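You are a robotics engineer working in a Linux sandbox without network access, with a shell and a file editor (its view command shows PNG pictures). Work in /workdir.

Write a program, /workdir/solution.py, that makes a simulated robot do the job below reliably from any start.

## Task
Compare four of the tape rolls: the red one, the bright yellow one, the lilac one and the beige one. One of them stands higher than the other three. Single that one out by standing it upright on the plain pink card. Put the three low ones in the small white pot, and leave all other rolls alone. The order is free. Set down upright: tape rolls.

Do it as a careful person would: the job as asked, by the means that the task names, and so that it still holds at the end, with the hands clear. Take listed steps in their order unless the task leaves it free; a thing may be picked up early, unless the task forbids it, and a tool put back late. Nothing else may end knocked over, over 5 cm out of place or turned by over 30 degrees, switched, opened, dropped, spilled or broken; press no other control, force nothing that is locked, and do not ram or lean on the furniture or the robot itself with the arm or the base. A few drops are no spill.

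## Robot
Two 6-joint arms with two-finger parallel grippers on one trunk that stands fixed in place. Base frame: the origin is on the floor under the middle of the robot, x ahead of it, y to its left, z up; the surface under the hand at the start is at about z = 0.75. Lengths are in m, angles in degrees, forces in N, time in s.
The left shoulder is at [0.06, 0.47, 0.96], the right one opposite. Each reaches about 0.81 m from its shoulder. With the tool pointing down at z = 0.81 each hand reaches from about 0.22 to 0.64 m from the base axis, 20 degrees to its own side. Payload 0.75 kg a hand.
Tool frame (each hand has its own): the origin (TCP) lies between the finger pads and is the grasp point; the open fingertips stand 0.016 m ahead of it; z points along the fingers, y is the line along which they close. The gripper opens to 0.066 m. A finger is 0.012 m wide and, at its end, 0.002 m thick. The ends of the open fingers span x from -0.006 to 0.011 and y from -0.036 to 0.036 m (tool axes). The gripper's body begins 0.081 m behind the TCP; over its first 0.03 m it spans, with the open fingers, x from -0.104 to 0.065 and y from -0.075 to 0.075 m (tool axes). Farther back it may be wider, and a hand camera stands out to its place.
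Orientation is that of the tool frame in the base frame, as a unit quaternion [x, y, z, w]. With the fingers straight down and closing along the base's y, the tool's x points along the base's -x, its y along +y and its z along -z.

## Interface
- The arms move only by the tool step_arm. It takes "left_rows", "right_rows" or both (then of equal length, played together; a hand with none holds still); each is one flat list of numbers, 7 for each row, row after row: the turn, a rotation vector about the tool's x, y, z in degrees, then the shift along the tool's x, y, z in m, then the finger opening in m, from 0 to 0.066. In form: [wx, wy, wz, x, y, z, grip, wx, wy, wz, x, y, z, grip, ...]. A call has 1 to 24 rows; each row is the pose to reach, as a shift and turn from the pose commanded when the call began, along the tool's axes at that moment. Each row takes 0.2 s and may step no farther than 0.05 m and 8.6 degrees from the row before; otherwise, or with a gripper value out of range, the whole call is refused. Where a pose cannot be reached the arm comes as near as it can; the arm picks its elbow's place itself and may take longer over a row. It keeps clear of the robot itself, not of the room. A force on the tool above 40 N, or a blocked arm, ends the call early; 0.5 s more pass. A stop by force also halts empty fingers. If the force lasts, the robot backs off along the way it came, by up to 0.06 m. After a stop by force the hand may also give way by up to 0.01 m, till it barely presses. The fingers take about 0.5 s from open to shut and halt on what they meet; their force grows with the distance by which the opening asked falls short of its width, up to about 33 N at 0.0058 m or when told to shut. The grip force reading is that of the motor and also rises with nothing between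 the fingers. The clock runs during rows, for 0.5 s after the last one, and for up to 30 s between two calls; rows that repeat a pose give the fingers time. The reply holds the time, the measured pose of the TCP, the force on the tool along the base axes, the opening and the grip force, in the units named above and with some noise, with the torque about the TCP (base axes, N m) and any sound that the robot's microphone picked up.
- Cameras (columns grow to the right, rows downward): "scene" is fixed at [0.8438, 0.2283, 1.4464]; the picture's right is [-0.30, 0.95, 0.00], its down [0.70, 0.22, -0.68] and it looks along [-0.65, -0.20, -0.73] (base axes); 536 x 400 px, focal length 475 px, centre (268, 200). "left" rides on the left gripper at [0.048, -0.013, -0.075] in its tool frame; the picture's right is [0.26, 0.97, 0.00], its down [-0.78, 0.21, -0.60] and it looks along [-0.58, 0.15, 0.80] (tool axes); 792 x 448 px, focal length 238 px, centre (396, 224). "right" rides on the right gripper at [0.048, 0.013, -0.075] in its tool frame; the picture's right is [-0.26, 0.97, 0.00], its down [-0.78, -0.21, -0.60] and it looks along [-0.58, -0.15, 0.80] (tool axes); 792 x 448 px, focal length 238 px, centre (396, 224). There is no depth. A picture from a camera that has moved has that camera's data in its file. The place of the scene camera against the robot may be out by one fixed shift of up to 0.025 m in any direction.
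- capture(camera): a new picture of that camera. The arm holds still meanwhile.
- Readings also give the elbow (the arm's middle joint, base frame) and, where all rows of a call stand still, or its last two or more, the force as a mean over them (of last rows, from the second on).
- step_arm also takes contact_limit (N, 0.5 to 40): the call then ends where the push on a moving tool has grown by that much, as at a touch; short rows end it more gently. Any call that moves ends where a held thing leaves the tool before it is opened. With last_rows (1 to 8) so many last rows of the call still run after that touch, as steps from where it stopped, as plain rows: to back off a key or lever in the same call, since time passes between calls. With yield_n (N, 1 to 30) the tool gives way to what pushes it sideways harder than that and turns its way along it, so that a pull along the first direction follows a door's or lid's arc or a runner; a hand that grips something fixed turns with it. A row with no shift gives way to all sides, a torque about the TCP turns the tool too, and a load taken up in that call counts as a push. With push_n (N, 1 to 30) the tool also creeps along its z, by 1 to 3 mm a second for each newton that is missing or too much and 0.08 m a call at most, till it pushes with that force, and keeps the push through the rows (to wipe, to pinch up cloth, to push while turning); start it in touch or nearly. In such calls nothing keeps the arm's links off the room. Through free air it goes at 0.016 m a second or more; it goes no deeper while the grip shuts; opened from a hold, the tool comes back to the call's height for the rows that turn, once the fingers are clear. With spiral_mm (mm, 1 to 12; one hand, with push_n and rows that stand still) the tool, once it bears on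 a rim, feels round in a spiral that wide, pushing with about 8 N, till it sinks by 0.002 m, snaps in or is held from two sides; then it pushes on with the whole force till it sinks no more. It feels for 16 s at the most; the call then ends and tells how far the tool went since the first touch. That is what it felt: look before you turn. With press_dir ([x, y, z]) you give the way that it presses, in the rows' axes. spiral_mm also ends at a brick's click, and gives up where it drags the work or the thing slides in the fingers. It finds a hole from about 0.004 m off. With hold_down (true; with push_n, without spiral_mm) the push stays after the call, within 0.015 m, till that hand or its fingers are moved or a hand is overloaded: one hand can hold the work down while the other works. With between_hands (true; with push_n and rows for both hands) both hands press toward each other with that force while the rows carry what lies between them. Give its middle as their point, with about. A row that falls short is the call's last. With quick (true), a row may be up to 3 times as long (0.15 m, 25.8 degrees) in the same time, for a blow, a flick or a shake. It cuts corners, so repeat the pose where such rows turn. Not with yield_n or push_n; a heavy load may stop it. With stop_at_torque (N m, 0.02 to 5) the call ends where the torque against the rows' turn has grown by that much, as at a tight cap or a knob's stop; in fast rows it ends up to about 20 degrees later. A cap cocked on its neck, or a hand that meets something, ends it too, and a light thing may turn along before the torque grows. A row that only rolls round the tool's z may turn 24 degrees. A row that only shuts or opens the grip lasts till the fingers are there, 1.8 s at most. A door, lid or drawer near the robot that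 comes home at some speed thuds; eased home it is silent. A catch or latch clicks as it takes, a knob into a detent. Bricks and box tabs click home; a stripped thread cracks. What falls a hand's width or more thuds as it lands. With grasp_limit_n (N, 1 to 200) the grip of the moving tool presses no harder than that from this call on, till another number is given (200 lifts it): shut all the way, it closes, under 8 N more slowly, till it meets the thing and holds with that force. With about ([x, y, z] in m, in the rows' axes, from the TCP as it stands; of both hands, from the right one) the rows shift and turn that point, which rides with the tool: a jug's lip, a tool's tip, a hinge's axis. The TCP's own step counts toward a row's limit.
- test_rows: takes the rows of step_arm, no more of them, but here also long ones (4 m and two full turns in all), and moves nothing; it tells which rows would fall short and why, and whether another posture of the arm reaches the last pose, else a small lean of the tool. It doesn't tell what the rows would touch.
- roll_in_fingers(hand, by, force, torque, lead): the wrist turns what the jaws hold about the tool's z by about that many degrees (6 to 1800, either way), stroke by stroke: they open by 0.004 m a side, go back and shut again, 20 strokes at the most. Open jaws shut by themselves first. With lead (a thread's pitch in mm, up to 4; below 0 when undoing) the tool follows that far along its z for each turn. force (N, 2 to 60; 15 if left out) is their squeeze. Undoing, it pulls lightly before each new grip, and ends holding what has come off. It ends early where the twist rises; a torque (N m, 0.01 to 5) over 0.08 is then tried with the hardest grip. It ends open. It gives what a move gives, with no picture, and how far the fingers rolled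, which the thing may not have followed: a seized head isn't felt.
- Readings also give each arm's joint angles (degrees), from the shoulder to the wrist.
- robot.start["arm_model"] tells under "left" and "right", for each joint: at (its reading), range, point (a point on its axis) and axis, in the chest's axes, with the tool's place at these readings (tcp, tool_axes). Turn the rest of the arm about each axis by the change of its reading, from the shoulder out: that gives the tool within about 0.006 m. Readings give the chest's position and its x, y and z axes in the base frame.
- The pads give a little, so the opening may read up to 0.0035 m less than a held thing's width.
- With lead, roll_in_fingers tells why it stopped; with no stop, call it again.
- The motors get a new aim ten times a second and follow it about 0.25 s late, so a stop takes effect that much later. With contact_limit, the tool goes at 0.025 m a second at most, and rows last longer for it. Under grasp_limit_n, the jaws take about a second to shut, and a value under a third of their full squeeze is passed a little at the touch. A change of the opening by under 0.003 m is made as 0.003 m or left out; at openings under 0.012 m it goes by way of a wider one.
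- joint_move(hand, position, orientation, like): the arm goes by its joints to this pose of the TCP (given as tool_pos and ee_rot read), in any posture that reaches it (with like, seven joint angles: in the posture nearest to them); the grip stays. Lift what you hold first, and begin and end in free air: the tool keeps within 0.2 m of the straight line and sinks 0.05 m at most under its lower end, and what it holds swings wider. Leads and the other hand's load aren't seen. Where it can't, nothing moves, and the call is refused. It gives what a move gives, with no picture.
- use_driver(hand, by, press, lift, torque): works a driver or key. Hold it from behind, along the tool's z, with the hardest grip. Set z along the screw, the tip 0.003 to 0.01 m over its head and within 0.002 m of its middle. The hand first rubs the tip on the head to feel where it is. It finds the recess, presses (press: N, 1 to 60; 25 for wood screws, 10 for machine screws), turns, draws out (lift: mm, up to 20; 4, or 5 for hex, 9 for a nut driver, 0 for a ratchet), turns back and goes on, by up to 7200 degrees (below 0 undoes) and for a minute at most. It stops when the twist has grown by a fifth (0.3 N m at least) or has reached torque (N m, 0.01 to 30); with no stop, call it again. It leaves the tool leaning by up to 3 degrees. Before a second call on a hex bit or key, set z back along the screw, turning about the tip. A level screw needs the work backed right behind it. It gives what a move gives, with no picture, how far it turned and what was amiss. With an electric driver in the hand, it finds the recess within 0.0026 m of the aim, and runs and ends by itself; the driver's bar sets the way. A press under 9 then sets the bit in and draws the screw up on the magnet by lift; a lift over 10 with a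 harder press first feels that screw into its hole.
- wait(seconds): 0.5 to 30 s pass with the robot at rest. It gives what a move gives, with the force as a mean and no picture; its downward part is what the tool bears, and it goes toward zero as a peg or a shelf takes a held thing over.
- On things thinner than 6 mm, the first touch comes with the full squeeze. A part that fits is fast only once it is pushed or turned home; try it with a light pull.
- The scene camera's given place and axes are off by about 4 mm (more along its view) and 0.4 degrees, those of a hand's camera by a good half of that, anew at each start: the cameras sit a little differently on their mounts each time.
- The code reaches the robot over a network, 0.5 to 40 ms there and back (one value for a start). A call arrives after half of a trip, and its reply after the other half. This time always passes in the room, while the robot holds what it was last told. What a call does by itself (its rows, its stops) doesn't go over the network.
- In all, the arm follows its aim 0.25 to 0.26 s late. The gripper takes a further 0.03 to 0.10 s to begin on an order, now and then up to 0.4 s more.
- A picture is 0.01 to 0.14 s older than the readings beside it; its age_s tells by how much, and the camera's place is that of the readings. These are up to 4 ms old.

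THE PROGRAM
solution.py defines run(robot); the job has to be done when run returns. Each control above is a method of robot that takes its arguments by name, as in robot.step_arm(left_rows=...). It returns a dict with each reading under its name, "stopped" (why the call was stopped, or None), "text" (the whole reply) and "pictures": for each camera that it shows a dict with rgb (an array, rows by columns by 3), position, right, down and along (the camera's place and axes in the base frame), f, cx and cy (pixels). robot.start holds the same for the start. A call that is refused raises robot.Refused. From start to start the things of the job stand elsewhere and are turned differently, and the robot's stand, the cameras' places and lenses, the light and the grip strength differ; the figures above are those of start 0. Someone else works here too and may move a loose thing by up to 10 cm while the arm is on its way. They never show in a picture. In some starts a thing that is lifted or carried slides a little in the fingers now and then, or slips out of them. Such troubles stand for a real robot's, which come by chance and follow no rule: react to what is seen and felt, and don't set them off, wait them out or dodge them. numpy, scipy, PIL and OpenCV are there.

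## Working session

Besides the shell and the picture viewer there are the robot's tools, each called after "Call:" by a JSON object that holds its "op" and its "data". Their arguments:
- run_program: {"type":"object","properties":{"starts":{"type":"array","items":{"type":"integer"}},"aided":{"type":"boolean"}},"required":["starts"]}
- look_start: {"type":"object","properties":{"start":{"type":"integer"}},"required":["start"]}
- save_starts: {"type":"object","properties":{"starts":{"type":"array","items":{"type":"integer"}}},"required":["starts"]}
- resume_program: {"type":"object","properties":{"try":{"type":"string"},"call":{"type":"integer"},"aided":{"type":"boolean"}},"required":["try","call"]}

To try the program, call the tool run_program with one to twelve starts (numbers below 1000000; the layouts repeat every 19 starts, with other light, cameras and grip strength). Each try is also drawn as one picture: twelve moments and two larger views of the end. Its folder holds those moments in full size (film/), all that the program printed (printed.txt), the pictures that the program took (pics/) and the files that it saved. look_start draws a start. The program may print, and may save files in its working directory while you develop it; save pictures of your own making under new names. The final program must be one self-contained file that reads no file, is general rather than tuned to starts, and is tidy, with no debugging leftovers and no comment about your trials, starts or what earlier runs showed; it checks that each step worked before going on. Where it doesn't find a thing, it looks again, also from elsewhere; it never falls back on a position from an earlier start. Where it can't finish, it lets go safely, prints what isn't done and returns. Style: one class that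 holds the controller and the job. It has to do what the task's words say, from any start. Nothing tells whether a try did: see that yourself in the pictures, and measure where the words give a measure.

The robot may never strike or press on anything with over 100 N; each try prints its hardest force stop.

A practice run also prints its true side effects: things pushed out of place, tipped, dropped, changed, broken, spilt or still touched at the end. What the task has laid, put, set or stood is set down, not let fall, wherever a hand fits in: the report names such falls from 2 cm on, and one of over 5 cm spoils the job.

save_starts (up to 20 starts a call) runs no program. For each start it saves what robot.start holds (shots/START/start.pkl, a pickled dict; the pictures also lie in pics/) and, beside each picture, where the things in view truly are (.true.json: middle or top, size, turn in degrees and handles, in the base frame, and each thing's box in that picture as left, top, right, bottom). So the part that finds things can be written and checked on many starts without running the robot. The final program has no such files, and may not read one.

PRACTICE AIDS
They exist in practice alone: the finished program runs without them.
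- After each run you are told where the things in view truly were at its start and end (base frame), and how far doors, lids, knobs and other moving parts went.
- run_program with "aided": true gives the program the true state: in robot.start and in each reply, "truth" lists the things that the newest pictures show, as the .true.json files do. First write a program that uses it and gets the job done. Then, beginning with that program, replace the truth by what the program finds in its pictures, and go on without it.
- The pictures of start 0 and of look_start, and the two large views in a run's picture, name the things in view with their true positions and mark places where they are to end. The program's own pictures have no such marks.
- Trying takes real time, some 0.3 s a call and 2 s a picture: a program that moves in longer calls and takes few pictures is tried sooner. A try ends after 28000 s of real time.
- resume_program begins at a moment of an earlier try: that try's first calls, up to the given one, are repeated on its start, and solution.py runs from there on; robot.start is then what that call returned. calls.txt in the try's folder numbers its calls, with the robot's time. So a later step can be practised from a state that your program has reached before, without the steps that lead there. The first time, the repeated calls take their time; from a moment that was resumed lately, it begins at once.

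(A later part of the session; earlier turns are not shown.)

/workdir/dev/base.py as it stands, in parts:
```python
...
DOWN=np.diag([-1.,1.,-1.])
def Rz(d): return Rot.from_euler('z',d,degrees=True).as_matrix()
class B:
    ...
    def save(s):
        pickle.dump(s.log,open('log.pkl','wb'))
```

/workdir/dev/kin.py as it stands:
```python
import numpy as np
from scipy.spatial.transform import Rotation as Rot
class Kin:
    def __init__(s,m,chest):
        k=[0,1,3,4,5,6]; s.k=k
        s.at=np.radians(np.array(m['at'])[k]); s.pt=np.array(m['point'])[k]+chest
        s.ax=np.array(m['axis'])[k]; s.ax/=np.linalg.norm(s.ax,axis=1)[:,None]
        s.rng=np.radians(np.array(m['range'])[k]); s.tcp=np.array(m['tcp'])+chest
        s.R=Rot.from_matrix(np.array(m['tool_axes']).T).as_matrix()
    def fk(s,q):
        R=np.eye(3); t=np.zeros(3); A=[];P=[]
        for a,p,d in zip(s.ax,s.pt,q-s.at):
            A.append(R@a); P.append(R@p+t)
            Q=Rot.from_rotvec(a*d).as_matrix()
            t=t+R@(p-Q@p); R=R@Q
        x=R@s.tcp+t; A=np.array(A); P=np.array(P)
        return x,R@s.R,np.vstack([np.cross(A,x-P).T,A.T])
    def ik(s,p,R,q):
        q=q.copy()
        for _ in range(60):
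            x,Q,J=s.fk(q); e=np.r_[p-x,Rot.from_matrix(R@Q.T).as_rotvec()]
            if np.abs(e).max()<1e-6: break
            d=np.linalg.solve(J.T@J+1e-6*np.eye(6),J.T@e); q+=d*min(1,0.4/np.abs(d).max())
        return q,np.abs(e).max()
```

Call:
{"op": "run_program", "data": {"starts": [0], "aided": true}}

```text
start 0: the program ran to its end; ended at 17 s after 12 calls; force stops 0; side effects: none; picture: runs/004_start0/film.png
truly, at the start (base frame, m): wide map tape roll middle [0.292, 0.039, 0.772], turned 49.0 degrees; pink journalling card middle [0.487, 0.201, 0.75], turned 125.0 degrees; spare red tape roll middle [0.386, 0.235, 0.757], turned 92.0 degrees; spare lilac tape roll middle [0.279, -0.129, 0.757], turned -81.0 degrees; spare mustard tape roll middle [0.386, -0.082, 0.757], turned -62.0 degrees; small white pot middle [0.47, 0.05, 0.785], turned 77.0 degrees; double-sided tape roll middle [0.588, -0.238, 0.754], turned 177.0 degrees; small kraft tape roll middle [0.66, -0.123, 0.756], turned -168.0 degrees; playground photo middle [0.661, -0.208, 0.751], its own corners [[0.599, -0.18, 0.751], [0.613, -0.256, 0.751], [0.723, -0.235, 0.751], [0.709, -0.16, 0.751]], 100% lying open; botanical book page middle [0.658, -0.228, 0.75], its own corners [[0.57, -0.19, 0.75], [0.605, -0.308, 0.75], [0.747, -0.266, 0.75], [0.712, -0.148, 0.75]], 100% lying open
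truly, at the end (base frame, m): wide map tape roll middle [0.292, 0.039, 0.772], turned 49.0 degrees; pink journalling card middle [0.487, 0.201, 0.75], turned 125.0 degrees; spare red tape roll middle [0.386, 0.235, 0.757], turned 92.0 degrees; spare lilac tape roll middle [0.279, -0.129, 0.757], turned -81.0 degrees; spare mustard tape roll middle [0.386, -0.082, 0.757], turned -62.0 degrees; squared page middle [0.755, 0.129, 0.754], turned to 180.0 degrees (shut 0.0, open 180.0); journal front cover middle [0.755, 0.13, 0.752], turned to 180.0 degrees (shut 0.0, open 180.0); checked page middle [0.758, 0.032, 0.757], turned to -0.0 degrees (shut 0.0, open 180.0); tea-stained page middle [0.758, 0.03, 0.756], turned to -0.0 degrees (shut 0.0, open 180.0); blue page middle [0.759, 0.028, 0.755], turned to -0.0 degrees (shut 0.0, open 180.0); journal middle [0.759, 0.026, 0.752], turned -88.0 degrees; curl of backing paper middle [0.616, 0.162, 0.753], its own corners [[0.645, 0.172, 0.75], [0.597, 0.135, 0.75], [0.597, 0.135, 0.756], [0.645, 0.172, 0.756]], 77% lying open; bedroom photo middle [0.801, 0.133, 0.755], turned -90.0 degrees; lake photo middle [0.8, 0.031, 0.757], turned -91.0 degrees; double-sided tape roll middle [0.588, -0.238, 0.754], turned 177.0 degrees
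truly, parts that move: squared page turns from 0 (shut) to 180 (open) degrees: 180 at the start, 180 to 180 on the way, 180 at the end; journal front cover turns from 0 (shut) to 180 (open) degrees: 180 at the start, 180 to 180 on the way, 180 at the end; checked page turns from 0 (shut) to 180 (open) degrees: -0 at the start, -0 to -0 on the way, -0 at the end; tea-stained page turns from 0 (shut) to 180 (open) degrees: -0 at the start, -0 to -0 on the way, -0 at the end; blue page turns from 0 (shut) to 180 (open) degrees: -0 at the start, -0 to -0 on the way, -0 at the end
right t 2.8 cmd [ 0.25 -0.4   1.  ] err mm [2.  1.4 0.4] rot [0.57 0.11 0.23] F [11.4, 5.0, 1.6] w 0.0659 0.1 None []
left t 4.7 cmd [0.45 0.2  1.08] err mm [ -1.8  -2.9 -11.1] rot [0.47 1.67 0.07] F [11.0, -13.4, 2.5] w 0.0659 0.1 None []
left t 7.4 cmd [0.6907 0.0919 1.1678] err mm [-2.3 -0.8 -0.6] rot [-0.39  0.47  0.16] F [-23.1, 7.7, -2.0] w 0.0659 0.0 None []
left t 8.9 cmd [0.6907 0.0919 1.1678] err mm [-1.7 -0.6  0.8] rot [-0.56  0.04  0.02] F [2.8, -1.6, 3.4] w 0.0429 0.0 None []
left t 10.5 cmd [0.6907 0.0919 1.1678] err mm [-1.4 -0.6 -1. ] rot [-0.27  0.35  0.  ] F [-18.4, 5.5, -1.0] w 0.0 24.5 None []
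left t 13.5 cmd [0.6907 0.0919 1.1678] err mm [ 1.4 -0.7 -2.2] rot [-0.39  0.48 -0.02] F [-8.7, 1.9, 0.2] w 0.0 24.1 None []
left t 15.9 cmd [0.6907 0.0919 1.1678] err mm [ 1.4 -0.4 -2.8] rot [-0.46  0.36 -0.09] F [-2.0, 0.9, -0.1] w 0.0429 0.1 None []
left t 17.4 cmd [0.6907 0.0919 1.1678] err mm [ 1.6 -0.2 -3.1] rot [-0.26  0.33 -0.05] F [-6.8, 1.9, -2.0] w 0.0 25.1 None []
```

```bash
cd /workdir; cat > dev/t3.py <<'E'
import pickle,numpy as np,cv2
from scipy.spatial.transform import Rotation as Rot
L=pickle.load(open('runs/004_start0/log.pkl','rb'))
out=[]
for e in L[:3]:
    pic=e['pic']; s=e['state']; p=np.array(s['left_tool_pos']); R=Rot.from_quat(s['left_ee_rot']).as_matrix()
    # rectified on the tool plane: 5 px/mm
    u,v=np.meshgrid(np.arange(-50,50,.2)/1000,np.arange(-100,50,.2)/1000)
    a=R[:,1] if e['tag'][0]=='x' else R[:,0]
    X=p+u[...,None]*a+v[...,None]*R[:,2]-pic['position']
    z=X@pic['along']; mx=(pic['cx']+pic['f']*(X@pic['right'])/z-.5).astype('f4'); my=(pic['cy']+pic['f']*(X@pic['down'])/z-.5).astype('f4')
    im=cv2.remap(pic['rgb'],mx,my,cv2.INTER_CUBIC); im=(255*(im/255.)**.6).astype('u1')
    for k in range(0,750,50): im[k,::3]=(255,0,0)
    for k in range(0,500,50): im[::3,k]=(255,0,0)
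    out.append(im)
cv2.imwrite('pics/a.png',np.hstack(out)[...,::-1])
E
python3 dev/t3.py
```

```text
(no output)
```

View /workdir/pics/a.png

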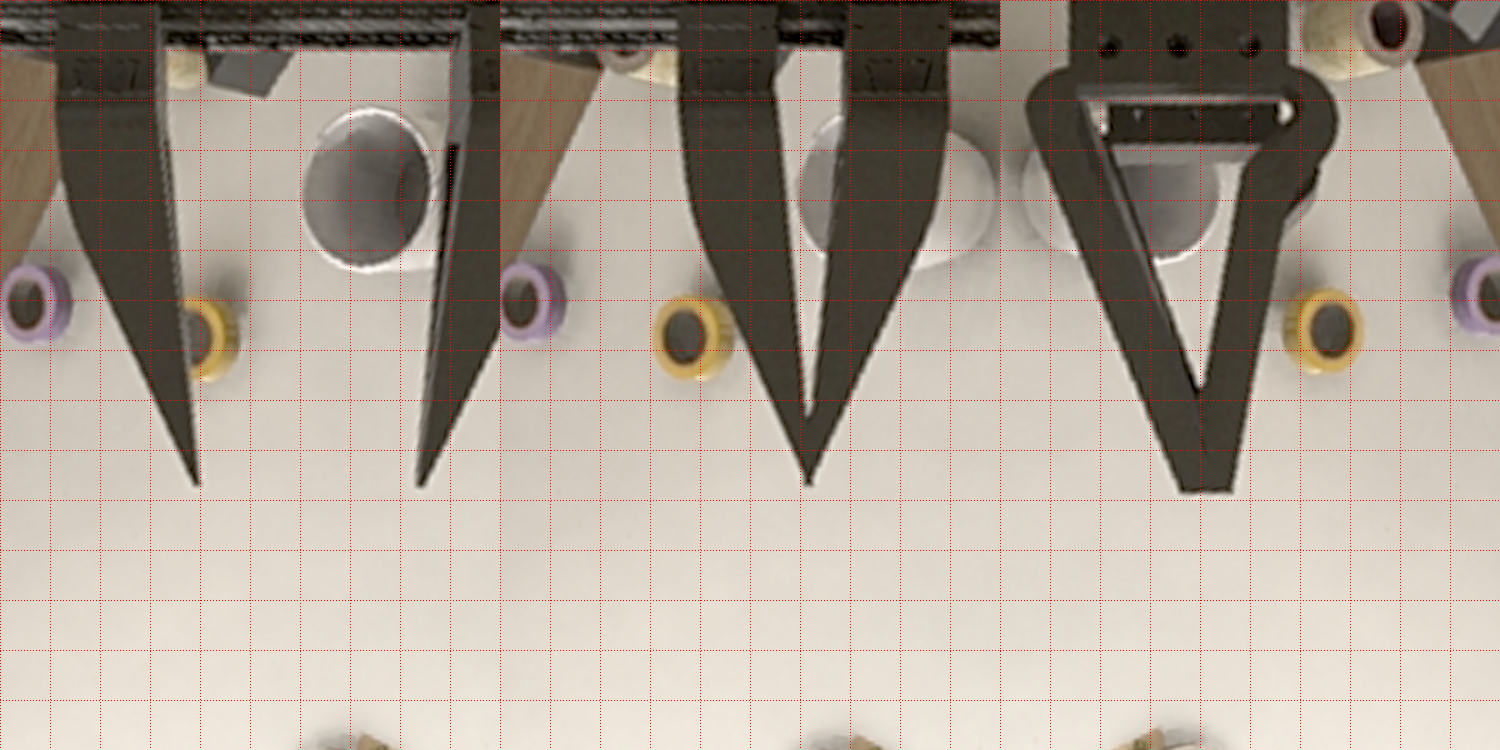

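```bash
cd /workdir; python3 -c "
from PIL import Image
P='runs/002_start0/pics/'
W=Image.new('RGB',(1500,1000))
for k,(f,b) in enumerate([(P+'025_left.png',(340,105,460,225)),(P+'075_left.png',(285,95,465,275)),(P+'070_left.png',(330,70,450,190)),('shots/7/pics/000_right.png',(470,0,630,160)),('shots/0/pics/000_left.png',(300,80,364,144)),('shots/3/pics/000_scene.png',(105,210,190,295))]):
    W.paste(Image.open(f).crop(b).resize((500,500),Image.BICUBIC),(500*(k%3),500*(k//3)))
W.save('pics/b.png')
"
```

```text
(no output)
```

View /workdir/pics/b.png

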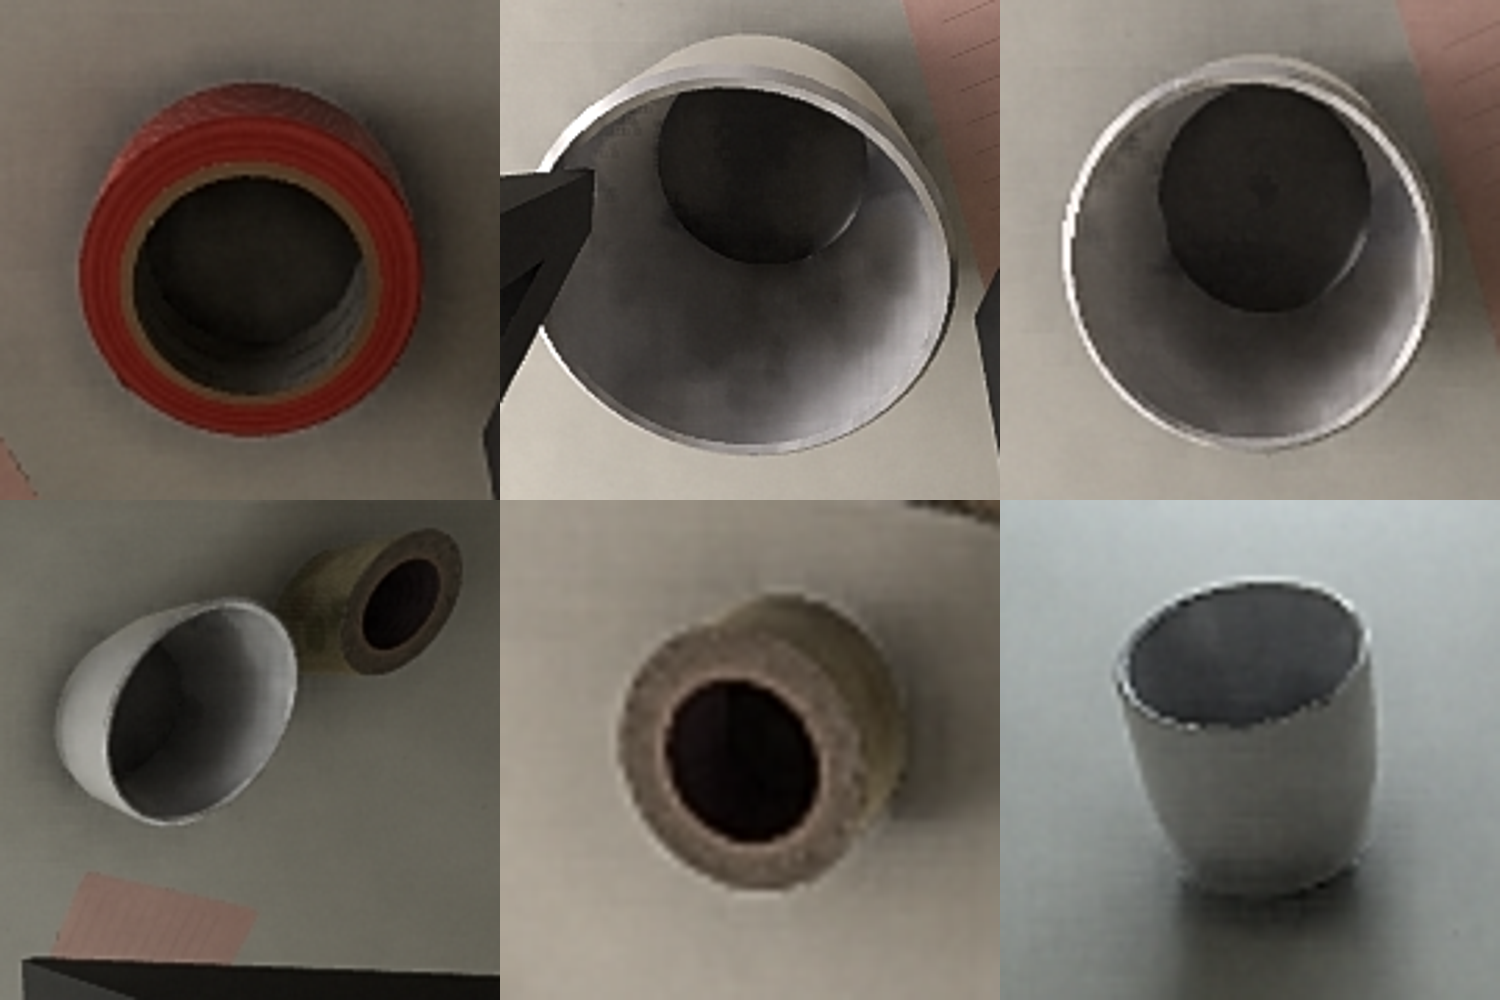

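```bash
cd /workdir; cat >> dev/base.py <<'E'
def toolR(h,p,tilt,dyaw=0):
    sh=np.array([0.06,0.47 if h=='left' else -0.47]); d=np.array(p[:2])-sh
    return Rz(np.degrees(np.arctan2(d[1],d[0]))+dyaw)@Rot.from_euler('y',-tilt,degrees=True).as_matrix()@DOWN
E
cat > dev/e3.py <<'E'
def run(robot):
    b=B(robot); rng=np.random.default_rng(1); rec=[]
    K={h:Kin(robot.start['arm_model'][h],np.array(robot.start['chest position'])) for h in('left','right')}
    def go(h,p,R,tag,**k):
        b.go(h,p,R,**k); rec.append(dict(h=h,p=np.array(p),R=R,tag=tag,state={k:v for k,v in b.last.items() if k not in('pictures','truth','text','arm_model')}))
    b.go('right',[0.25,-0.40,1.0],DOWN)
    for p0,t in (([0.36,0.2,0.92],0),([0.48,0.0,0.92],22)):
        p0=np.array(p0); R=toolR('left',p0,t); go('left',p0,R,'init',hold=2)
        q0=K['left'].ik(p0,R,np.radians(b.last['left_joint angles'])[K['left'].k])[0]
        # joint space zigzag, all joints together, small steps
        q=q0.copy()
        for d in [.25]*10+[-.25]*14+[.25]*8:
            q=q+np.radians(d)*np.array([1,1,-1,1,1,1]); x,Q,_=K['left'].fk(q); go('left',x,Q,'zig')
        for i in range(25):
            p=p0+rng.uniform(-.03,.03,3); st=rng.choice([.004,.01,.03]); 
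            if np.linalg.norm(p-b.cmd['left'][0])/st>22: st=.01
            go('left',p,R,'r%.3f'%st,step=st)
            if i%3==0: go('left',p,R,'hold',hold=2)
    pickle.dump((rec,robot.start['arm_model']),open('rec.pkl','wb'))
E
cat dev/base.py dev/kin.py dev/e3.py > solution.py
```

```text
(no output)
```

Call:
{"op": "run_program", "data": {"starts": [0,5]}}

```text
start 0: the program ran to its end; ended at 155 s after 135 calls; force stops 0; side effects: none; picture: runs/005_start0/film.png
truly, at the start (base frame, m): wide map tape roll middle [0.292, 0.039, 0.772], turned 49.0 degrees; pink journalling card middle [0.487, 0.201, 0.75], turned 125.0 degrees; spare red tape roll middle [0.386, 0.235, 0.757], turned 92.0 degrees; spare lilac tape roll middle [0.279, -0.129, 0.757], turned -81.0 degrees; spare mustard tape roll middle [0.386, -0.082, 0.757], turned -62.0 degrees; small white pot middle [0.47, 0.05, 0.785], turned 77.0 degrees; double-sided tape roll middle [0.588, -0.238, 0.754], turned 177.0 degrees; small kraft tape roll middle [0.66, -0.123, 0.756], turned -168.0 degrees; playground photo middle [0.661, -0.208, 0.751], its own corners [[0.599, -0.18, 0.751], [0.613, -0.256, 0.751], [0.723, -0.235, 0.751], [0.709, -0.16, 0.751]], 100% lying open; botanical book page middle [0.658, -0.228, 0.75], its own corners [[0.57, -0.19, 0.75], [0.605, -0.308, 0.75], [0.747, -0.266, 0.75], [0.712, -0.148, 0.75]], 100% lying open
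truly, at the end (base frame, m): wide map tape roll middle [0.292, 0.039, 0.772], turned 49.0 degrees; pink journalling card middle [0.487, 0.201, 0.75], turned 125.0 degrees; spare red tape roll middle [0.386, 0.235, 0.757], turned 92.0 degrees; spare lilac tape roll middle [0.279, -0.129, 0.757], turned -81.0 degrees; spare mustard tape roll middle [0.386, -0.082, 0.757], turned -62.0 degrees; small white pot middle [0.47, 0.05, 0.785], turned 77.0 degrees; small kraft tape roll middle [0.66, -0.123, 0.756], turned -168.0 degrees; curl of backing paper middle [0.616, 0.162, 0.753], its own corners [[0.645, 0.172, 0.75], [0.597, 0.135, 0.75], [0.597, 0.135, 0.756], [0.645, 0.172, 0.756]], 77% lying open; double-sided tape roll middle [0.588, -0.238, 0.754], turned 177.0 degrees; black tape roll middle [0.719, -0.117, 0.756], turned 145.0 degrees; playground photo middle [0.661, -0.208, 0.751], its own corners [[0.599, -0.18, 0.751], [0.613, -0.256, 0.751], [0.723, -0.235, 0.751], [0.709, -0.16, 0.751]], 100% lying open; checked page middle [0.758, 0.032, 0.757], turned to -0.0 degrees (shut 0.0, open 180.0); tea-stained page middle [0.758, 0.03, 0.756], turned to -0.0 degrees (shut 0.0, open 180.0); blue page middle [0.759, 0.028, 0.755], turned to -0.0 degrees (shut 0.0, open 180.0); journal middle [0.759, 0.026, 0.752], turned -88.0 degrees; botanical book page middle [0.658, -0.228, 0.75], its own corners [[0.57, -0.19, 0.75], [0.605, -0.308, 0.75], [0.747, -0.266, 0.75], [0.712, -0.148, 0.75]], 100% lying open
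truly, parts that move: squared page turns from 0 (shut) to 180 (open) degrees: 180 at the start, 180 to 180 on the way, 180 at the end; journal front cover turns from 0 (shut) to 180 (open) degrees: 180 at the start, 180 to 180 on the way, 180 at the end; checked page turns from 0 (shut) to 180 (open) degrees: -0 at the start, -0 to -0 on the way, -0 at the end; tea-stained page turns from 0 (shut) to 180 (open) degrees: -0 at the start, -0 to -0 on the way, -0 at the end; blue page turns from 0 (shut) to 180 (open) degrees: -0 at the start, -0 to -0 on the way, -0 at the end
 0.4566 -0.0178  0.907 ] err mm [ 1.9 -0.2  6. ] rot [-0.54  0.02  0.14] F [-2.9, 4.2, 3.1] w 0.0659 0.1 None []
left t 132.3 cmd [0.4688 0.0046 0.9483] err mm [ -1.8  -1.6 -26.6] rot [1.65 1.72 0.04] F [1.3, -2.3, -8.3] w 0.0659 0.0 None []
left t 133.4 cmd [0.4688 0.0046 0.9483] err mm [ -1.6  -1.8 -25.7] rot [1.65 1.72 0.04] F [1.8, -2.1, -8.1] w 0.0659 0.0 None []
left t 134.3 cmd [0.4965 0.0175 0.9356] err mm [-2.1 -1.9  2.4] rot [-0.22  0.12  0.05] F [-19.4, 19.2, -4.1] w 0.0659 0.0 None []
left t 135.3 cmd [0.5051 0.0114 0.92  ] err mm [-1.2 -1.5  2.7] rot [-0.33  0.17  0.03] F [-21.8, 20.1, -3.5] w 0.0659 0.1 None []
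left t 138.6 cmd [ 4.546e-01 -7.000e-04  9.028e-01] err mm [  0.1   1.7 -20.7] rot [1.33 1.61 0.12] F [19.4, -21.4, -2.9] w 0.0659 0.1 None []
left t 139.7 cmd [ 4.546e-01 -7.000e-04  9.028e-01] err mm [ -0.4   1.4 -20.7] rot [1.28 1.49 0.09] F [11.4, -12.9, -3.3] w 0.0659 0.1 None []
left t 141.8 cmd [0.4804 0.0171 0.9077] err mm [ -2.9   0.4 -17.1] rot [ 0.99  1.35 -0.08] F [-4.6, 2.8, -4.9] w 0.0659 0.0 None []
left t 143.5 cmd [0.4961 0.0015 0.8989] err mm [-1.4 -2.   3. ] rot [-0.41  0.2  -0.09] F [-19.3, 20.3, -2.9] w 0.0659 0.0 None []
left t 144.5 cmd [ 0.4741 -0.0123  0.9408] err mm [  0.    1.8 -25.3] rot [1.33 1.61 0.12] F [-0.7, 1.0, -7.1] w 0.0659 0.1 None []
left t 145.6 cmd [ 0.4741 -0.0123  0.9408] err mm [ -0.2   1.7 -24.1] rot [1.33 1.61 0.12] F [-0.1, 2.0, -7.6] w 0.0659 0.1 None []
left t 146.5 cmd [0.4575 0.014  0.9013] err mm [ -2.   -0.2 -19.8] rot [ 1.45  1.54 -0.01] F [17.1, -20.6, -2.2] w 0.0659 0.1 None []
left t 147.4 cmd [0.4639 0.0205 0.9134] err mm [ -3.7   0.5 -24.6] rot [1.55 1.76 0.02] F [0.8, -2.3, -8.0] w 0.0659 0.0 None []
left t 148.9 cmd [0.5085 0.0075 0.9316] err mm [-1.5 -1.4  3.1] rot [-0.33  0.17  0.03] F [-21.8, 21.1, -6.0] w 0.0659 0.2 None []
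left t 150.1 cmd [0.5085 0.0075 0.9316] err mm [-1.2 -1.6  3.2] rot [-0.47  0.11  0.02] F [-21.0, 19.9, -3.5] w 0.0659 0.1 None []
left t 151.6 cmd [ 0.4685 -0.0063  0.9465] err mm [  1.7   1.  -22.9] rot [1.33 1.61 0.12] F [22.6, -25.2, 1.3] w 0.0659 0.1 None []
left t 152.5 cmd [0.4621 0.0293 0.9355] err mm [ -0.7  -2.6 -20.5] rot [ 1.3   1.48 -0.02] F [17.5, -18.6, -0.4] w 0.0659 0.1 None []
left t 154.2 cmd [ 0.4885 -0.0071  0.9129] err mm [0.1 0.6 2.7] rot [-0.33  0.17  0.03] F [-19.0, 20.9, -3.5] w 0.0659 0.1 None []
left t 155.3 cmd [ 0.4885 -0.0071  0.9129] err mm [0.3 0.3 2.8] rot [-0.47  0.11  0.02] F [-18.1, 21.2, -2.0] w 0.0659 0.1 None []

start 5: the program ran to its end; ended at 155 s after 135 calls; force stops 0; side effects: none; picture: runs/005_start5/film.png
truly, at the start (base frame, m): wide map tape roll middle [0.375, -0.003, 0.772], turned -73.0 degrees; pink journalling card middle [0.466, 0.144, 0.75], turned 124.0 degrees; spare red tape roll middle [0.374, 0.195, 0.757], turned 105.0 degrees; white cup top [0.495, -0.16, 0.754], turned 84.0 degrees; spare lilac tape roll middle [0.416, -0.288, 0.757], turned -66.0 degrees; spare mustard tape roll middle [0.325, -0.086, 0.757], turned 24.0 degrees; small white pot middle [0.495, -0.16, 0.785], turned 84.0 degrees; curl of backing paper middle [0.616, 0.112, 0.753], its own corners [[0.645, 0.122, 0.75], [0.597, 0.085, 0.75], [0.597, 0.085, 0.756], [0.645, 0.122, 0.756]], 77% lying open; bead page marker middle [0.642, 0.029, 0.755], turned to 0.4 degrees (shut -100.0, open 100.0); bead page marker middle [0.643, 0.012, 0.755], turned to 0.4 degrees (shut -100.0, open 100.0)
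truly, at the end (base frame, m): wide map tape roll middle [0.375, -0.003, 0.772], turned -73.0 degrees; pink journalling card middle [0.466, 0.144, 0.75], turned 124.0 degrees; spare red tape roll middle [0.374, 0.195, 0.757], turned 105.0 degrees; white cup top [0.495, -0.16, 0.754], turned 84.0 degrees; spare lilac tape roll middle [0.416, -0.288, 0.757], turned -66.0 degrees; spare mustard tape roll middle [0.325, -0.086, 0.757], turned 24.0 degrees; small white pot middle [0.495, -0.16, 0.785], turned 84.0 degrees; bead page marker middle [0.643, 0.012, 0.755], turned to 0.4 degrees (shut -100.0, open 100.0); bead page marker middle [0.642, 0.029, 0.755], turned to 0.4 degrees (shut -100.0, open 100.0); curl of backing paper middle [0.616, 0.112, 0.753], its own corners [[0.645, 0.122, 0.75], [0.597, 0.085, 0.75], [0.597, 0.085, 0.756], [0.645, 0.122, 0.756]], 77% lying open; small kraft tape roll middle [0.66, -0.173, 0.756], turned -168.0 degrees; checked page middle [0.758, -0.018, 0.757], turned to -0.0 degrees (shut 0.0, open 180.0); tea-stained page middle [0.758, -0.02, 0.756], turned to -0.0 degrees (shut 0.0, open 180.0); blue page middle [0.759, -0.022, 0.755], turned to -0.0 degrees (shut 0.0, open 180.0); journal middle [0.759, -0.024, 0.752], turned -88.0 degrees; black tape roll middle [0.719, -0.167, 0.756], turned 145.0 degrees
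truly, parts that move: bead page marker turns from -100 (shut) to 100 (open) degrees: 0.4 at the start, 0.4 to 0.4 on the way, 0.4 at the end; bead page marker turns from -100 (shut) to 100 (open) degrees: 0.4 at the start, 0.4 to 0.4 on the way, 0.4 at the end; squared page turns from 0 (shut) to 180 (open) degrees: 180 at the start, 180 to 180 on the way, 180 at the end; journal front cover turns from 0 (shut) to 180 (open) degrees: 180 at the start, 180 to 180 on the way, 180 at the end; checked page turns from 0 (shut) to 180 (open) degrees: -0 at the start, -0 to -0 on the way, -0 at the end; tea-stained page turns from 0 (shut) to 180 (open) degrees: -0 at the start, -0 to -0 on the way, -0 at the end; blue page turns from 0 (shut) to 180 (open) degrees: -0 at the start, -0 to -0 on the way, -0 at the end
None []
left t 128.5 cmd [ 0.4566 -0.0178  0.907 ] err mm [ 1.4 -0.5  6.2] rot [-0.26 -0.23  0.1 ] F [-0.5, 1.9, 4.6] w 0.066 0.1 None []
left t 131.7 cmd [0.4688 0.0046 0.9483] err mm [ -1.5  -0.8 -21.8] rot [1.61 1.35 0.04] F [4.9, -5.9, -6.2] w 0.066 0.1 None []
left t 132.8 cmd [0.4688 0.0046 0.9483] err mm [ -1.5  -0.5 -21.4] rot [1.56 1.24 0.05] F [5.2, -8.2, -4.9] w 0.066 0.1 None []
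left t 133.7 cmd [0.4965 0.0175 0.9356] err mm [-1.7  0.3  2.2] rot [0.26 0.05 0.07] F [-18.8, 17.1, -3.1] w 0.066 0.1 None []
left t 134.6 cmd [0.5051 0.0114 0.92  ] err mm [-0.4 -1.4  2. ] rot [ 0.    0.02 -0.01] F [-19.6, 19.8, -4.8] w 0.066 0.1 None []
left t 137.9 cmd [ 4.546e-01 -7.000e-04  9.028e-01] err mm [  0.9   1.2 -18.7] rot [1.51 1.14 0.06] F [18.4, -20.5, -2.4] w 0.066 0.0 None []
left t 139.0 cmd [ 4.546e-01 -7.000e-04  9.028e-01] err mm [  0.7   1.2 -18.5] rot [1.51 1.14 0.06] F [17.3, -19.4, -1.5] w 0.066 0.1 None []
left t 141.2 cmd [0.4804 0.0171 0.9077] err mm [ -3.    1.5 -18.9] rot [1.46 1.29 0.03] F [-2.9, 2.8, -7.2] w 0.066 0.0 None []
left t 142.9 cmd [0.4961 0.0015 0.8989] err mm [-1.6 -0.4  3.6] rot [ 0.06 -0.13  0.02] F [-19.6, 19.9, -2.4] w 0.066 0.1 None []
left t 143.8 cmd [ 0.4741 -0.0123  0.9408] err mm [  0.2   1.3 -17.5] rot [1.26 1.13 0.03] F [-5.4, 6.3, -6.8] w 0.066 0.1 None []
left t 144.9 cmd [ 0.4741 -0.0123  0.9408] err mm [  0.3   0.7 -14.9] rot [ 1.1   1.05 -0.03] F [-4.8, 6.5, -7.2] w 0.066 0.0 None []
left t 145.8 cmd [0.4575 0.014  0.9013] err mm [ -1.9  -2.8 -15.5] rot [ 1.47  1.26 -0.12] F [15.2, -19.5, -1.8] w 0.066 0.0 None []
left t 146.7 cmd [0.4639 0.0205 0.9134] err mm [ -3.4  -1.4 -19. ] rot [1.41 1.19 0.04] F [7.4, -9.3, -6.0] w 0.066 0.1 None []
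left t 148.2 cmd [0.5085 0.0075 0.9316] err mm [-2.  -0.9  2.7] rot [ 0.06 -0.13  0.02] F [-21.3, 21.8, -4.8] w 0.066 0.1 None []
left t 149.3 cmd [0.5085 0.0075 0.9316] err mm [-1.8 -1.1  3. ] rot [ 0.04 -0.12  0.12] F [-20.1, 19.9, -4.8] w 0.066 0.1 None []
left t 150.9 cmd [ 0.4685 -0.0063  0.9465] err mm [  3.3   1.7 -19.8] rot [1.46 1.29 0.03] F [21.9, -23.8, 1.1] w 0.066 0.1 None []
left t 151.8 cmd [0.4621 0.0293 0.9355] err mm [  0.2  -1.4 -16.5] rot [1.36 1.08 0.05] F [16.6, -19.1, 0.1] w 0.066 0.1 None []
left t 153.5 cmd [ 0.4885 -0.0071  0.9129] err mm [1.7 2.  2.4] rot [-0.04 -0.08  0.  ] F [-18.4, 21.0, -3.6] w 0.066 0.0 None []
left t 154.6 cmd [ 0.4885 -0.0071  0.9129] err mm [2.  1.6 2.8] rot [-0.19 -0.14 -0.01] F [-18.1, 20.4, -3.2] w 0.066 0.1 None []
```

```bash
cd /workdir; cat > dev/t4.py <<'E'
import sys; sys.path.insert(0,'dev')
from kin import *; import pickle
np.set_printoptions(linewidth=200,suppress=True,formatter={'float':lambda x:'%5.2f'%x})
rec,am=pickle.load(open(sys.argv[1],'rb'))
K=Kin(am['left'],np.array([0.0001,0,0.96]))
def meas(s):
    q0=np.radians(np.array(s['left_joint angles'])[K.k]); x,R,J=K.fk(q0)
    A=np.vstack([J[:3]/0.0001,np.eye(6)/np.radians(.03)]); b=np.r_[(s['left_tool_pos']-x)/0.0001,np.zeros(6)]
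    return q0+np.linalg.lstsq(A,b,rcond=None)[0],J
pq=None
for e in rec[int(sys.argv[2]):int(sys.argv[3])]:
    s=e['state']; q,J=meas(s); qc=K.ik(e['p'],e['R'],q)[0]
    tau=J.T@np.r_[s['left_contact_force'],s['left_ft_torque']]
    if pq is not None: print('%6s'%e['tag'],'dcmd',np.degrees(qc-pq),'q-cmd',np.degrees(q-qc),'tau',tau[:3])
    pq=qc
E
python3 dev/t4.py runs/005_start0/rec.pkl 0 67
```

```text
   zig dcmd [ 0.25  0.25 -0.25  0.25  0.25  0.25] q-cmd [-0.26 -1.00  0.41  0.34 -0.32 -0.51] tau [ 0.13 -1.36 -0.23]
   zig dcmd [ 0.25  0.25 -0.25  0.25  0.25  0.25] q-cmd [-0.29 -0.57  0.48  0.40 -0.24 -0.56] tau [-0.54  0.82  4.93]
   zig dcmd [ 0.25  0.25 -0.25  0.25  0.25  0.25] q-cmd [-0.12 -0.63  0.42  0.26 -0.30 -0.41] tau [-0.37  0.69  4.84]
   zig dcmd [ 0.25  0.25 -0.25  0.25  0.25  0.25] q-cmd [-0.13 -0.68  0.30  0.18 -0.12 -0.26] tau [-0.44  1.20  4.79]
   zig dcmd [ 0.25  0.25 -0.25  0.25  0.25  0.25] q-cmd [-0.10 -0.71  0.45  0.07 -0.28 -0.21] tau [-0.11  0.88  4.66]
   zig dcmd [ 0.25  0.25 -0.25  0.25  0.25  0.25] q-cmd [-0.12 -0.76  0.56 -0.01 -0.46 -0.26] tau [-0.11  0.37  3.72]
   zig dcmd [ 0.25  0.25 -0.25  0.25  0.25  0.25] q-cmd [-0.16 -0.63  0.53  0.24 -0.39 -0.41] tau [ 0.03  0.90  4.75]
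   zig dcmd [ 0.25  0.25 -0.25  0.25  0.25  0.25] q-cmd [-0.16 -0.71  0.61  0.11 -0.40 -0.36] tau [-0.31  1.17  4.59]
   zig dcmd [ 0.25  0.25 -0.25  0.25  0.25  0.25] q-cmd [-0.10 -0.80  0.74 -0.03 -0.49 -0.41] tau [-0.25  0.70  4.76]
   zig dcmd [ 0.25  0.25 -0.25  0.25  0.25  0.25] q-cmd [-0.20 -0.58  0.29  0.30 -0.13 -0.36] tau [ 0.12  1.15  4.81]
   zig dcmd [-0.25 -0.25  0.25 -0.25 -0.25 -0.25] q-cmd [ 0.04 -0.34  0.04  0.44  0.13 -0.01] tau [ 0.02  0.90  3.19]
   zig dcmd [-0.25 -0.25  0.25 -0.25 -0.25 -0.25] q-cmd [ 0.29 -0.06 -0.24  0.39 -0.06 -0.16] tau [ 0.39 -1.11 -1.79]
   zig dcmd [-0.25 -0.25  0.25 -0.25 -0.25 -0.25] q-cmd [ 0.16  0.19 -0.44  0.55  0.22 -0.21] tau [ 0.29 -1.14 -2.40]
   zig dcmd [-0.25 -0.25  0.25 -0.25 -0.25 -0.25] q-cmd [ 0.16  0.43 -0.28  0.43 -0.02 -0.16] tau [ 0.19 -0.75 -2.91]
   zig dcmd [-0.25 -0.25  0.25 -0.25 -0.25 -0.25] q-cmd [ 0.09  0.67 -0.51  0.66  0.25 -0.11] tau [-0.08  0.18 -1.48]
   zig dcmd [-0.25 -0.25  0.25 -0.25 -0.25 -0.25] q-cmd [ 0.14  0.90 -0.33  0.61  0.17  0.04] tau [ 0.24 -0.35 -3.67]
   zig dcmd [-0.25 -0.25  0.25 -0.25 -0.25 -0.25] q-cmd [ 0.22  1.16 -0.46  0.34  0.23  0.09] tau [-0.10 -0.41 -4.14]
   zig dcmd [-0.25 -0.25  0.25 -0.25 -0.25 -0.25] q-cmd [ 0.01  1.37 -0.35  0.60  0.09 -0.26] tau [ 0.16 -0.26 -4.32]
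   zig dcmd [-0.25 -0.25  0.25 -0.25 -0.25 -0.25] q-cmd [ 0.14  1.51 -0.27  0.64  0.09 -0.11] tau [ 0.45  0.51 -4.34]
   zig dcmd [-0.25 -0.25  0.25 -0.25 -0.25 -0.25] q-cmd [ 0.09  1.61 -0.48  0.59  0.29 -0.06] tau [ 0.06 -0.08 -4.26]
   zig dcmd [-0.25 -0.25  0.25 -0.25 -0.25 -0.25] q-cmd [ 0.13  1.58 -0.58  0.54  0.50 -0.01] tau [ 0.77 -0.24 -5.05]
   zig dcmd [-0.25 -0.25  0.25 -0.25 -0.25 -0.25] q-cmd [-0.06  1.42 -0.32  0.62  0.16 -0.36] tau [ 0.09  0.36 -4.09]
   zig dcmd [-0.25 -0.25  0.25 -0.25 -0.25 -0.25] q-cmd [ 0.07  1.64 -0.58  0.55  0.42 -0.21] tau [ 0.35  0.57 -4.53]
   zig dcmd [-0.25 -0.25  0.25 -0.25 -0.25 -0.25] q-cmd [-0.08  1.40 -0.23  0.71  0.06 -0.46] tau [ 0.18  0.16 -4.69]
   zig dcmd [ 0.25  0.25 -0.25  0.25  0.25  0.25] q-cmd [-0.27  1.14  0.03  0.34 -0.17 -0.51] tau [-0.25  0.38 -4.11]
   zig dcmd [ 0.25  0.25 -0.25  0.25  0.25  0.25] q-cmd [-0.29  0.84  0.30  0.20 -0.43 -0.56] tau [-0.35  0.88 -1.86]
   zig dcmd [ 0.25  0.25 -0.25  0.25  0.25  0.25] q-cmd [-0.27  0.61  0.26  0.14 -0.19 -0.21] tau [-0.46  1.94  3.00]
   zig dcmd [ 0.25  0.25 -0.25  0.25  0.25  0.25] q-cmd [-0.26  0.34  0.38  0.11 -0.24 -0.26] tau [-0.31  2.07  3.16]
   zig dcmd [ 0.25  0.25 -0.25  0.25  0.25  0.25] q-cmd [-0.25  0.06  0.52  0.05 -0.39 -0.31] tau [-0.20  1.64  3.12]
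   zig dcmd [ 0.25  0.25 -0.25  0.25  0.25  0.25] q-cmd [-0.23 -0.16  0.17  0.23 -0.06 -0.46] tau [-0.22  1.35  4.59]
   zig dcmd [ 0.25  0.25 -0.25  0.25  0.25  0.25] q-cmd [-0.33 -0.39  0.34  0.36 -0.30 -0.51] tau [-0.01  1.25  4.37]
   zig dcmd [ 0.25  0.25 -0.25  0.25  0.25  0.25] q-cmd [-0.30 -0.62  0.36  0.30 -0.23 -0.66] tau [-0.34  0.97  4.67]
r0.030 dcmd [-4.05 -2.14  7.19 -1.00 -6.05 -4.05] q-cmd [ 0.24  1.35 -0.46  0.60  0.48 -0.12] tau [ 0.34 -0.32 -5.18]
  hold dcmd [ 0.00  0.00  0.00 -0.00 -0.00  0.00] q-cmd [ 0.08  1.25 -0.24  0.61  0.29 -0.32] tau [ 0.12  0.46 -4.07]
r0.030 dcmd [ 4.63 -1.12 -6.98  0.00  8.10  4.63] q-cmd [-0.24  1.19  0.59  0.51 -0.18 -0.44] tau [-0.14  2.60  1.32]
r0.030 dcmd [-1.37  3.56  4.88 -0.00 -8.44 -1.37] q-cmd [ 0.28 -0.97 -0.18  0.49  0.46 -0.07] tau [ 0.21 -2.11 -1.61]
r0.030 dcmd [ 0.64 -0.98 -8.10  0.00  9.08  0.64] q-cmd [-0.32  0.11  0.83  0.50 -0.40 -0.51] tau [-0.12  2.03  3.37]
  hold dcmd [ 0.00  0.00 -0.00 -0.00  0.00  0.00] q-cmd [-0.27  0.07  0.68  0.49 -0.22 -0.51] tau [-0.15  1.90  3.04]
r0.010 dcmd [ 0.60  0.30  7.75  0.00 -8.04  0.60] q-cmd [-0.29 -0.23 -0.55  0.52  0.43 -0.50] tau [-0.57 -2.01 -2.83]
r0.010 dcmd [ 1.78 -2.20 -4.54  0.00  6.74  1.78] q-cmd [-0.20  1.64  0.28  0.41 -0.35 -0.39] tau [-0.35  2.97  1.46]
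r0.030 dcmd [-1.84 -1.94 -0.07 -0.00  2.01 -1.84] q-cmd [ 0.12  1.57  0.29  0.39 -0.33 -0.04] tau [ 0.02  2.70  0.99]
  hold dcmd [ 0.00  0.00 -0.00 -0.00  0.00  0.00] q-cmd [ 0.05  1.51  0.27  0.41 -0.25 -0.14] tau [ 0.12  2.52  0.19]
r0.030 dcmd [-2.89  6.00 -0.01 -0.00 -5.99 -2.89] q-cmd [ 0.04 -0.76  0.25  0.41  0.34 -0.25] tau [ 0.56  0.17  3.02]
r0.004 dcmd [ 0.37 -8.35  9.00  0.00 -0.64  0.37] q-cmd [-0.22  1.53 -0.49  0.42  0.21 -0.53] tau [-0.22  0.61 -4.24]
r0.004 dcmd [-1.35  4.48 -7.49 -0.00  3.01 -1.35] q-cmd [ 0.09 -0.67  0.36  0.40 -0.12 -0.18] tau [ 0.39  0.81  4.26]
  hold dcmd [-0.00  0.00  0.00 -0.00 -0.00  0.00] q-cmd [ 0.08 -0.64  0.26  0.39 -0.04 -0.18] tau [ 0.37  0.82  4.33]
r0.030 dcmd [ 2.98  7.80 -10.65  0.00  2.85  2.98] q-cmd [-0.24 -0.69  0.49  0.42 -0.18 -0.46] tau [-0.92  1.25  4.56]
r0.010 dcmd [ 1.21 -12.24 13.89  0.00 -1.65  1.21] q-cmd [-0.19  1.61 -0.61  0.40  0.21 -0.37] tau [-0.39  0.30 -4.73]
r0.010 dcmd [-0.75  6.91 -9.59 -0.00  2.68 -0.75] q-cmd [ 0.18 -0.67  0.49  0.41 -0.20 -0.02] tau [ 0.30  0.94  4.74]
  hold dcmd [-0.00  0.00 -0.00  0.00  0.00 -0.00] q-cmd [ 0.18 -0.56  0.26  0.41 -0.13 -0.02] tau [ 0.17  1.08  4.67]
r0.010 dcmd [-2.66 -0.97 10.06 -0.00 -9.09 -2.66] q-cmd [ 0.31  0.42 -0.63  0.40  0.21 -0.06] tau [ 0.39 -1.29 -2.49]
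r0.030 dcmd [-1.23  0.03 -8.04 -0.00  8.01 -1.23] q-cmd [-0.01  0.39  0.59  0.38 -0.51 -0.34] tau [ 0.36  1.60  3.07]
r0.004 dcmd [ 3.15  6.25 -0.73  0.00 -5.52  3.15] q-cmd [-0.13 -0.36  0.02  0.39  0.31 -0.38] tau [-0.40  0.86  4.68]
  hold dcmd [ 0.00  0.00 -0.00  0.00  0.00 -0.00] q-cmd [-0.12 -0.34 -0.01  0.40  0.28 -0.38] tau [-0.42  0.65  3.92]
r0.004 dcmd [-4.51 -7.46  1.39 -0.00  6.07 -4.51] q-cmd [ 0.03  1.60 -0.46  0.42 -0.15 -0.18] tau [ 0.22  0.22 -4.79]
r0.010 dcmd [ 8.59  2.37 -0.64  0.01 -1.73  8.58] q-cmd [-0.45 -0.53  0.18  0.41  0.26 -0.66] tau [-0.11  0.10  3.52]
r0.010 dcmd [-7.70 -0.77  5.68 -0.01 -4.91 -7.70] q-cmd [ 0.09  0.20 -0.62  0.40  0.37 -0.26] tau [ 0.15 -1.49 -2.82]
  hold dcmd [ 0.00  0.00 -0.00 -0.00  0.00  0.00] q-cmd [ 0.04  0.22 -0.58  0.42  0.39 -0.26] tau [ 0.37 -1.46 -2.95]
r0.004 dcmd [ 0.64 -3.35 -3.62  0.00  6.97  0.64] q-cmd [-0.30  1.57  0.20  0.42 -0.10 -0.50] tau [-0.30  2.91  1.46]
r0.030 dcmd [ 4.95 -1.34  2.69  0.00 -1.36  4.95] q-cmd [-0.56  1.59 -0.68  0.41  0.37 -0.65] tau [-0.25  0.16 -4.89]
r0.010 dcmd [ 0.18  7.58 -8.26  0.00  0.68  0.18] q-cmd [-0.36 -0.61  0.18  0.40  0.01 -0.53] tau [-0.27  1.13  4.89]
  hold dcmd [ 0.00  0.00 -0.00 -0.00  0.00  0.00] q-cmd [-0.34 -0.56  0.11  0.40  0.00 -0.53] tau [-0.76  0.71  4.41]
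r0.004 dcmd [-6.75 -3.76  2.98 -0.01  0.78 -6.75] q-cmd [ 0.16  1.70 -0.52  0.39 -0.11 -0.08] tau [ 0.39  0.53 -4.18]
r0.010 dcmd [ 4.12 -1.98 11.26  0.00 -9.28  4.12] q-cmd [-0.25  1.48 -0.58  0.39  0.38 -0.50] tau [-0.31  0.04 -4.89]
r0.010 dcmd [ 1.08  6.81 -17.70  0.00 10.89  1.08] q-cmd [-0.28 -0.61  0.25  0.41 -0.01 -0.48] tau [-0.44  1.47  5.09]
  hold dcmd [ 0.00  0.00 -0.00 -0.00  0.00  0.00] q-cmd [-0.27 -0.55  0.11  0.41  0.09 -0.48] tau [-0.17  1.14  4.71]
```

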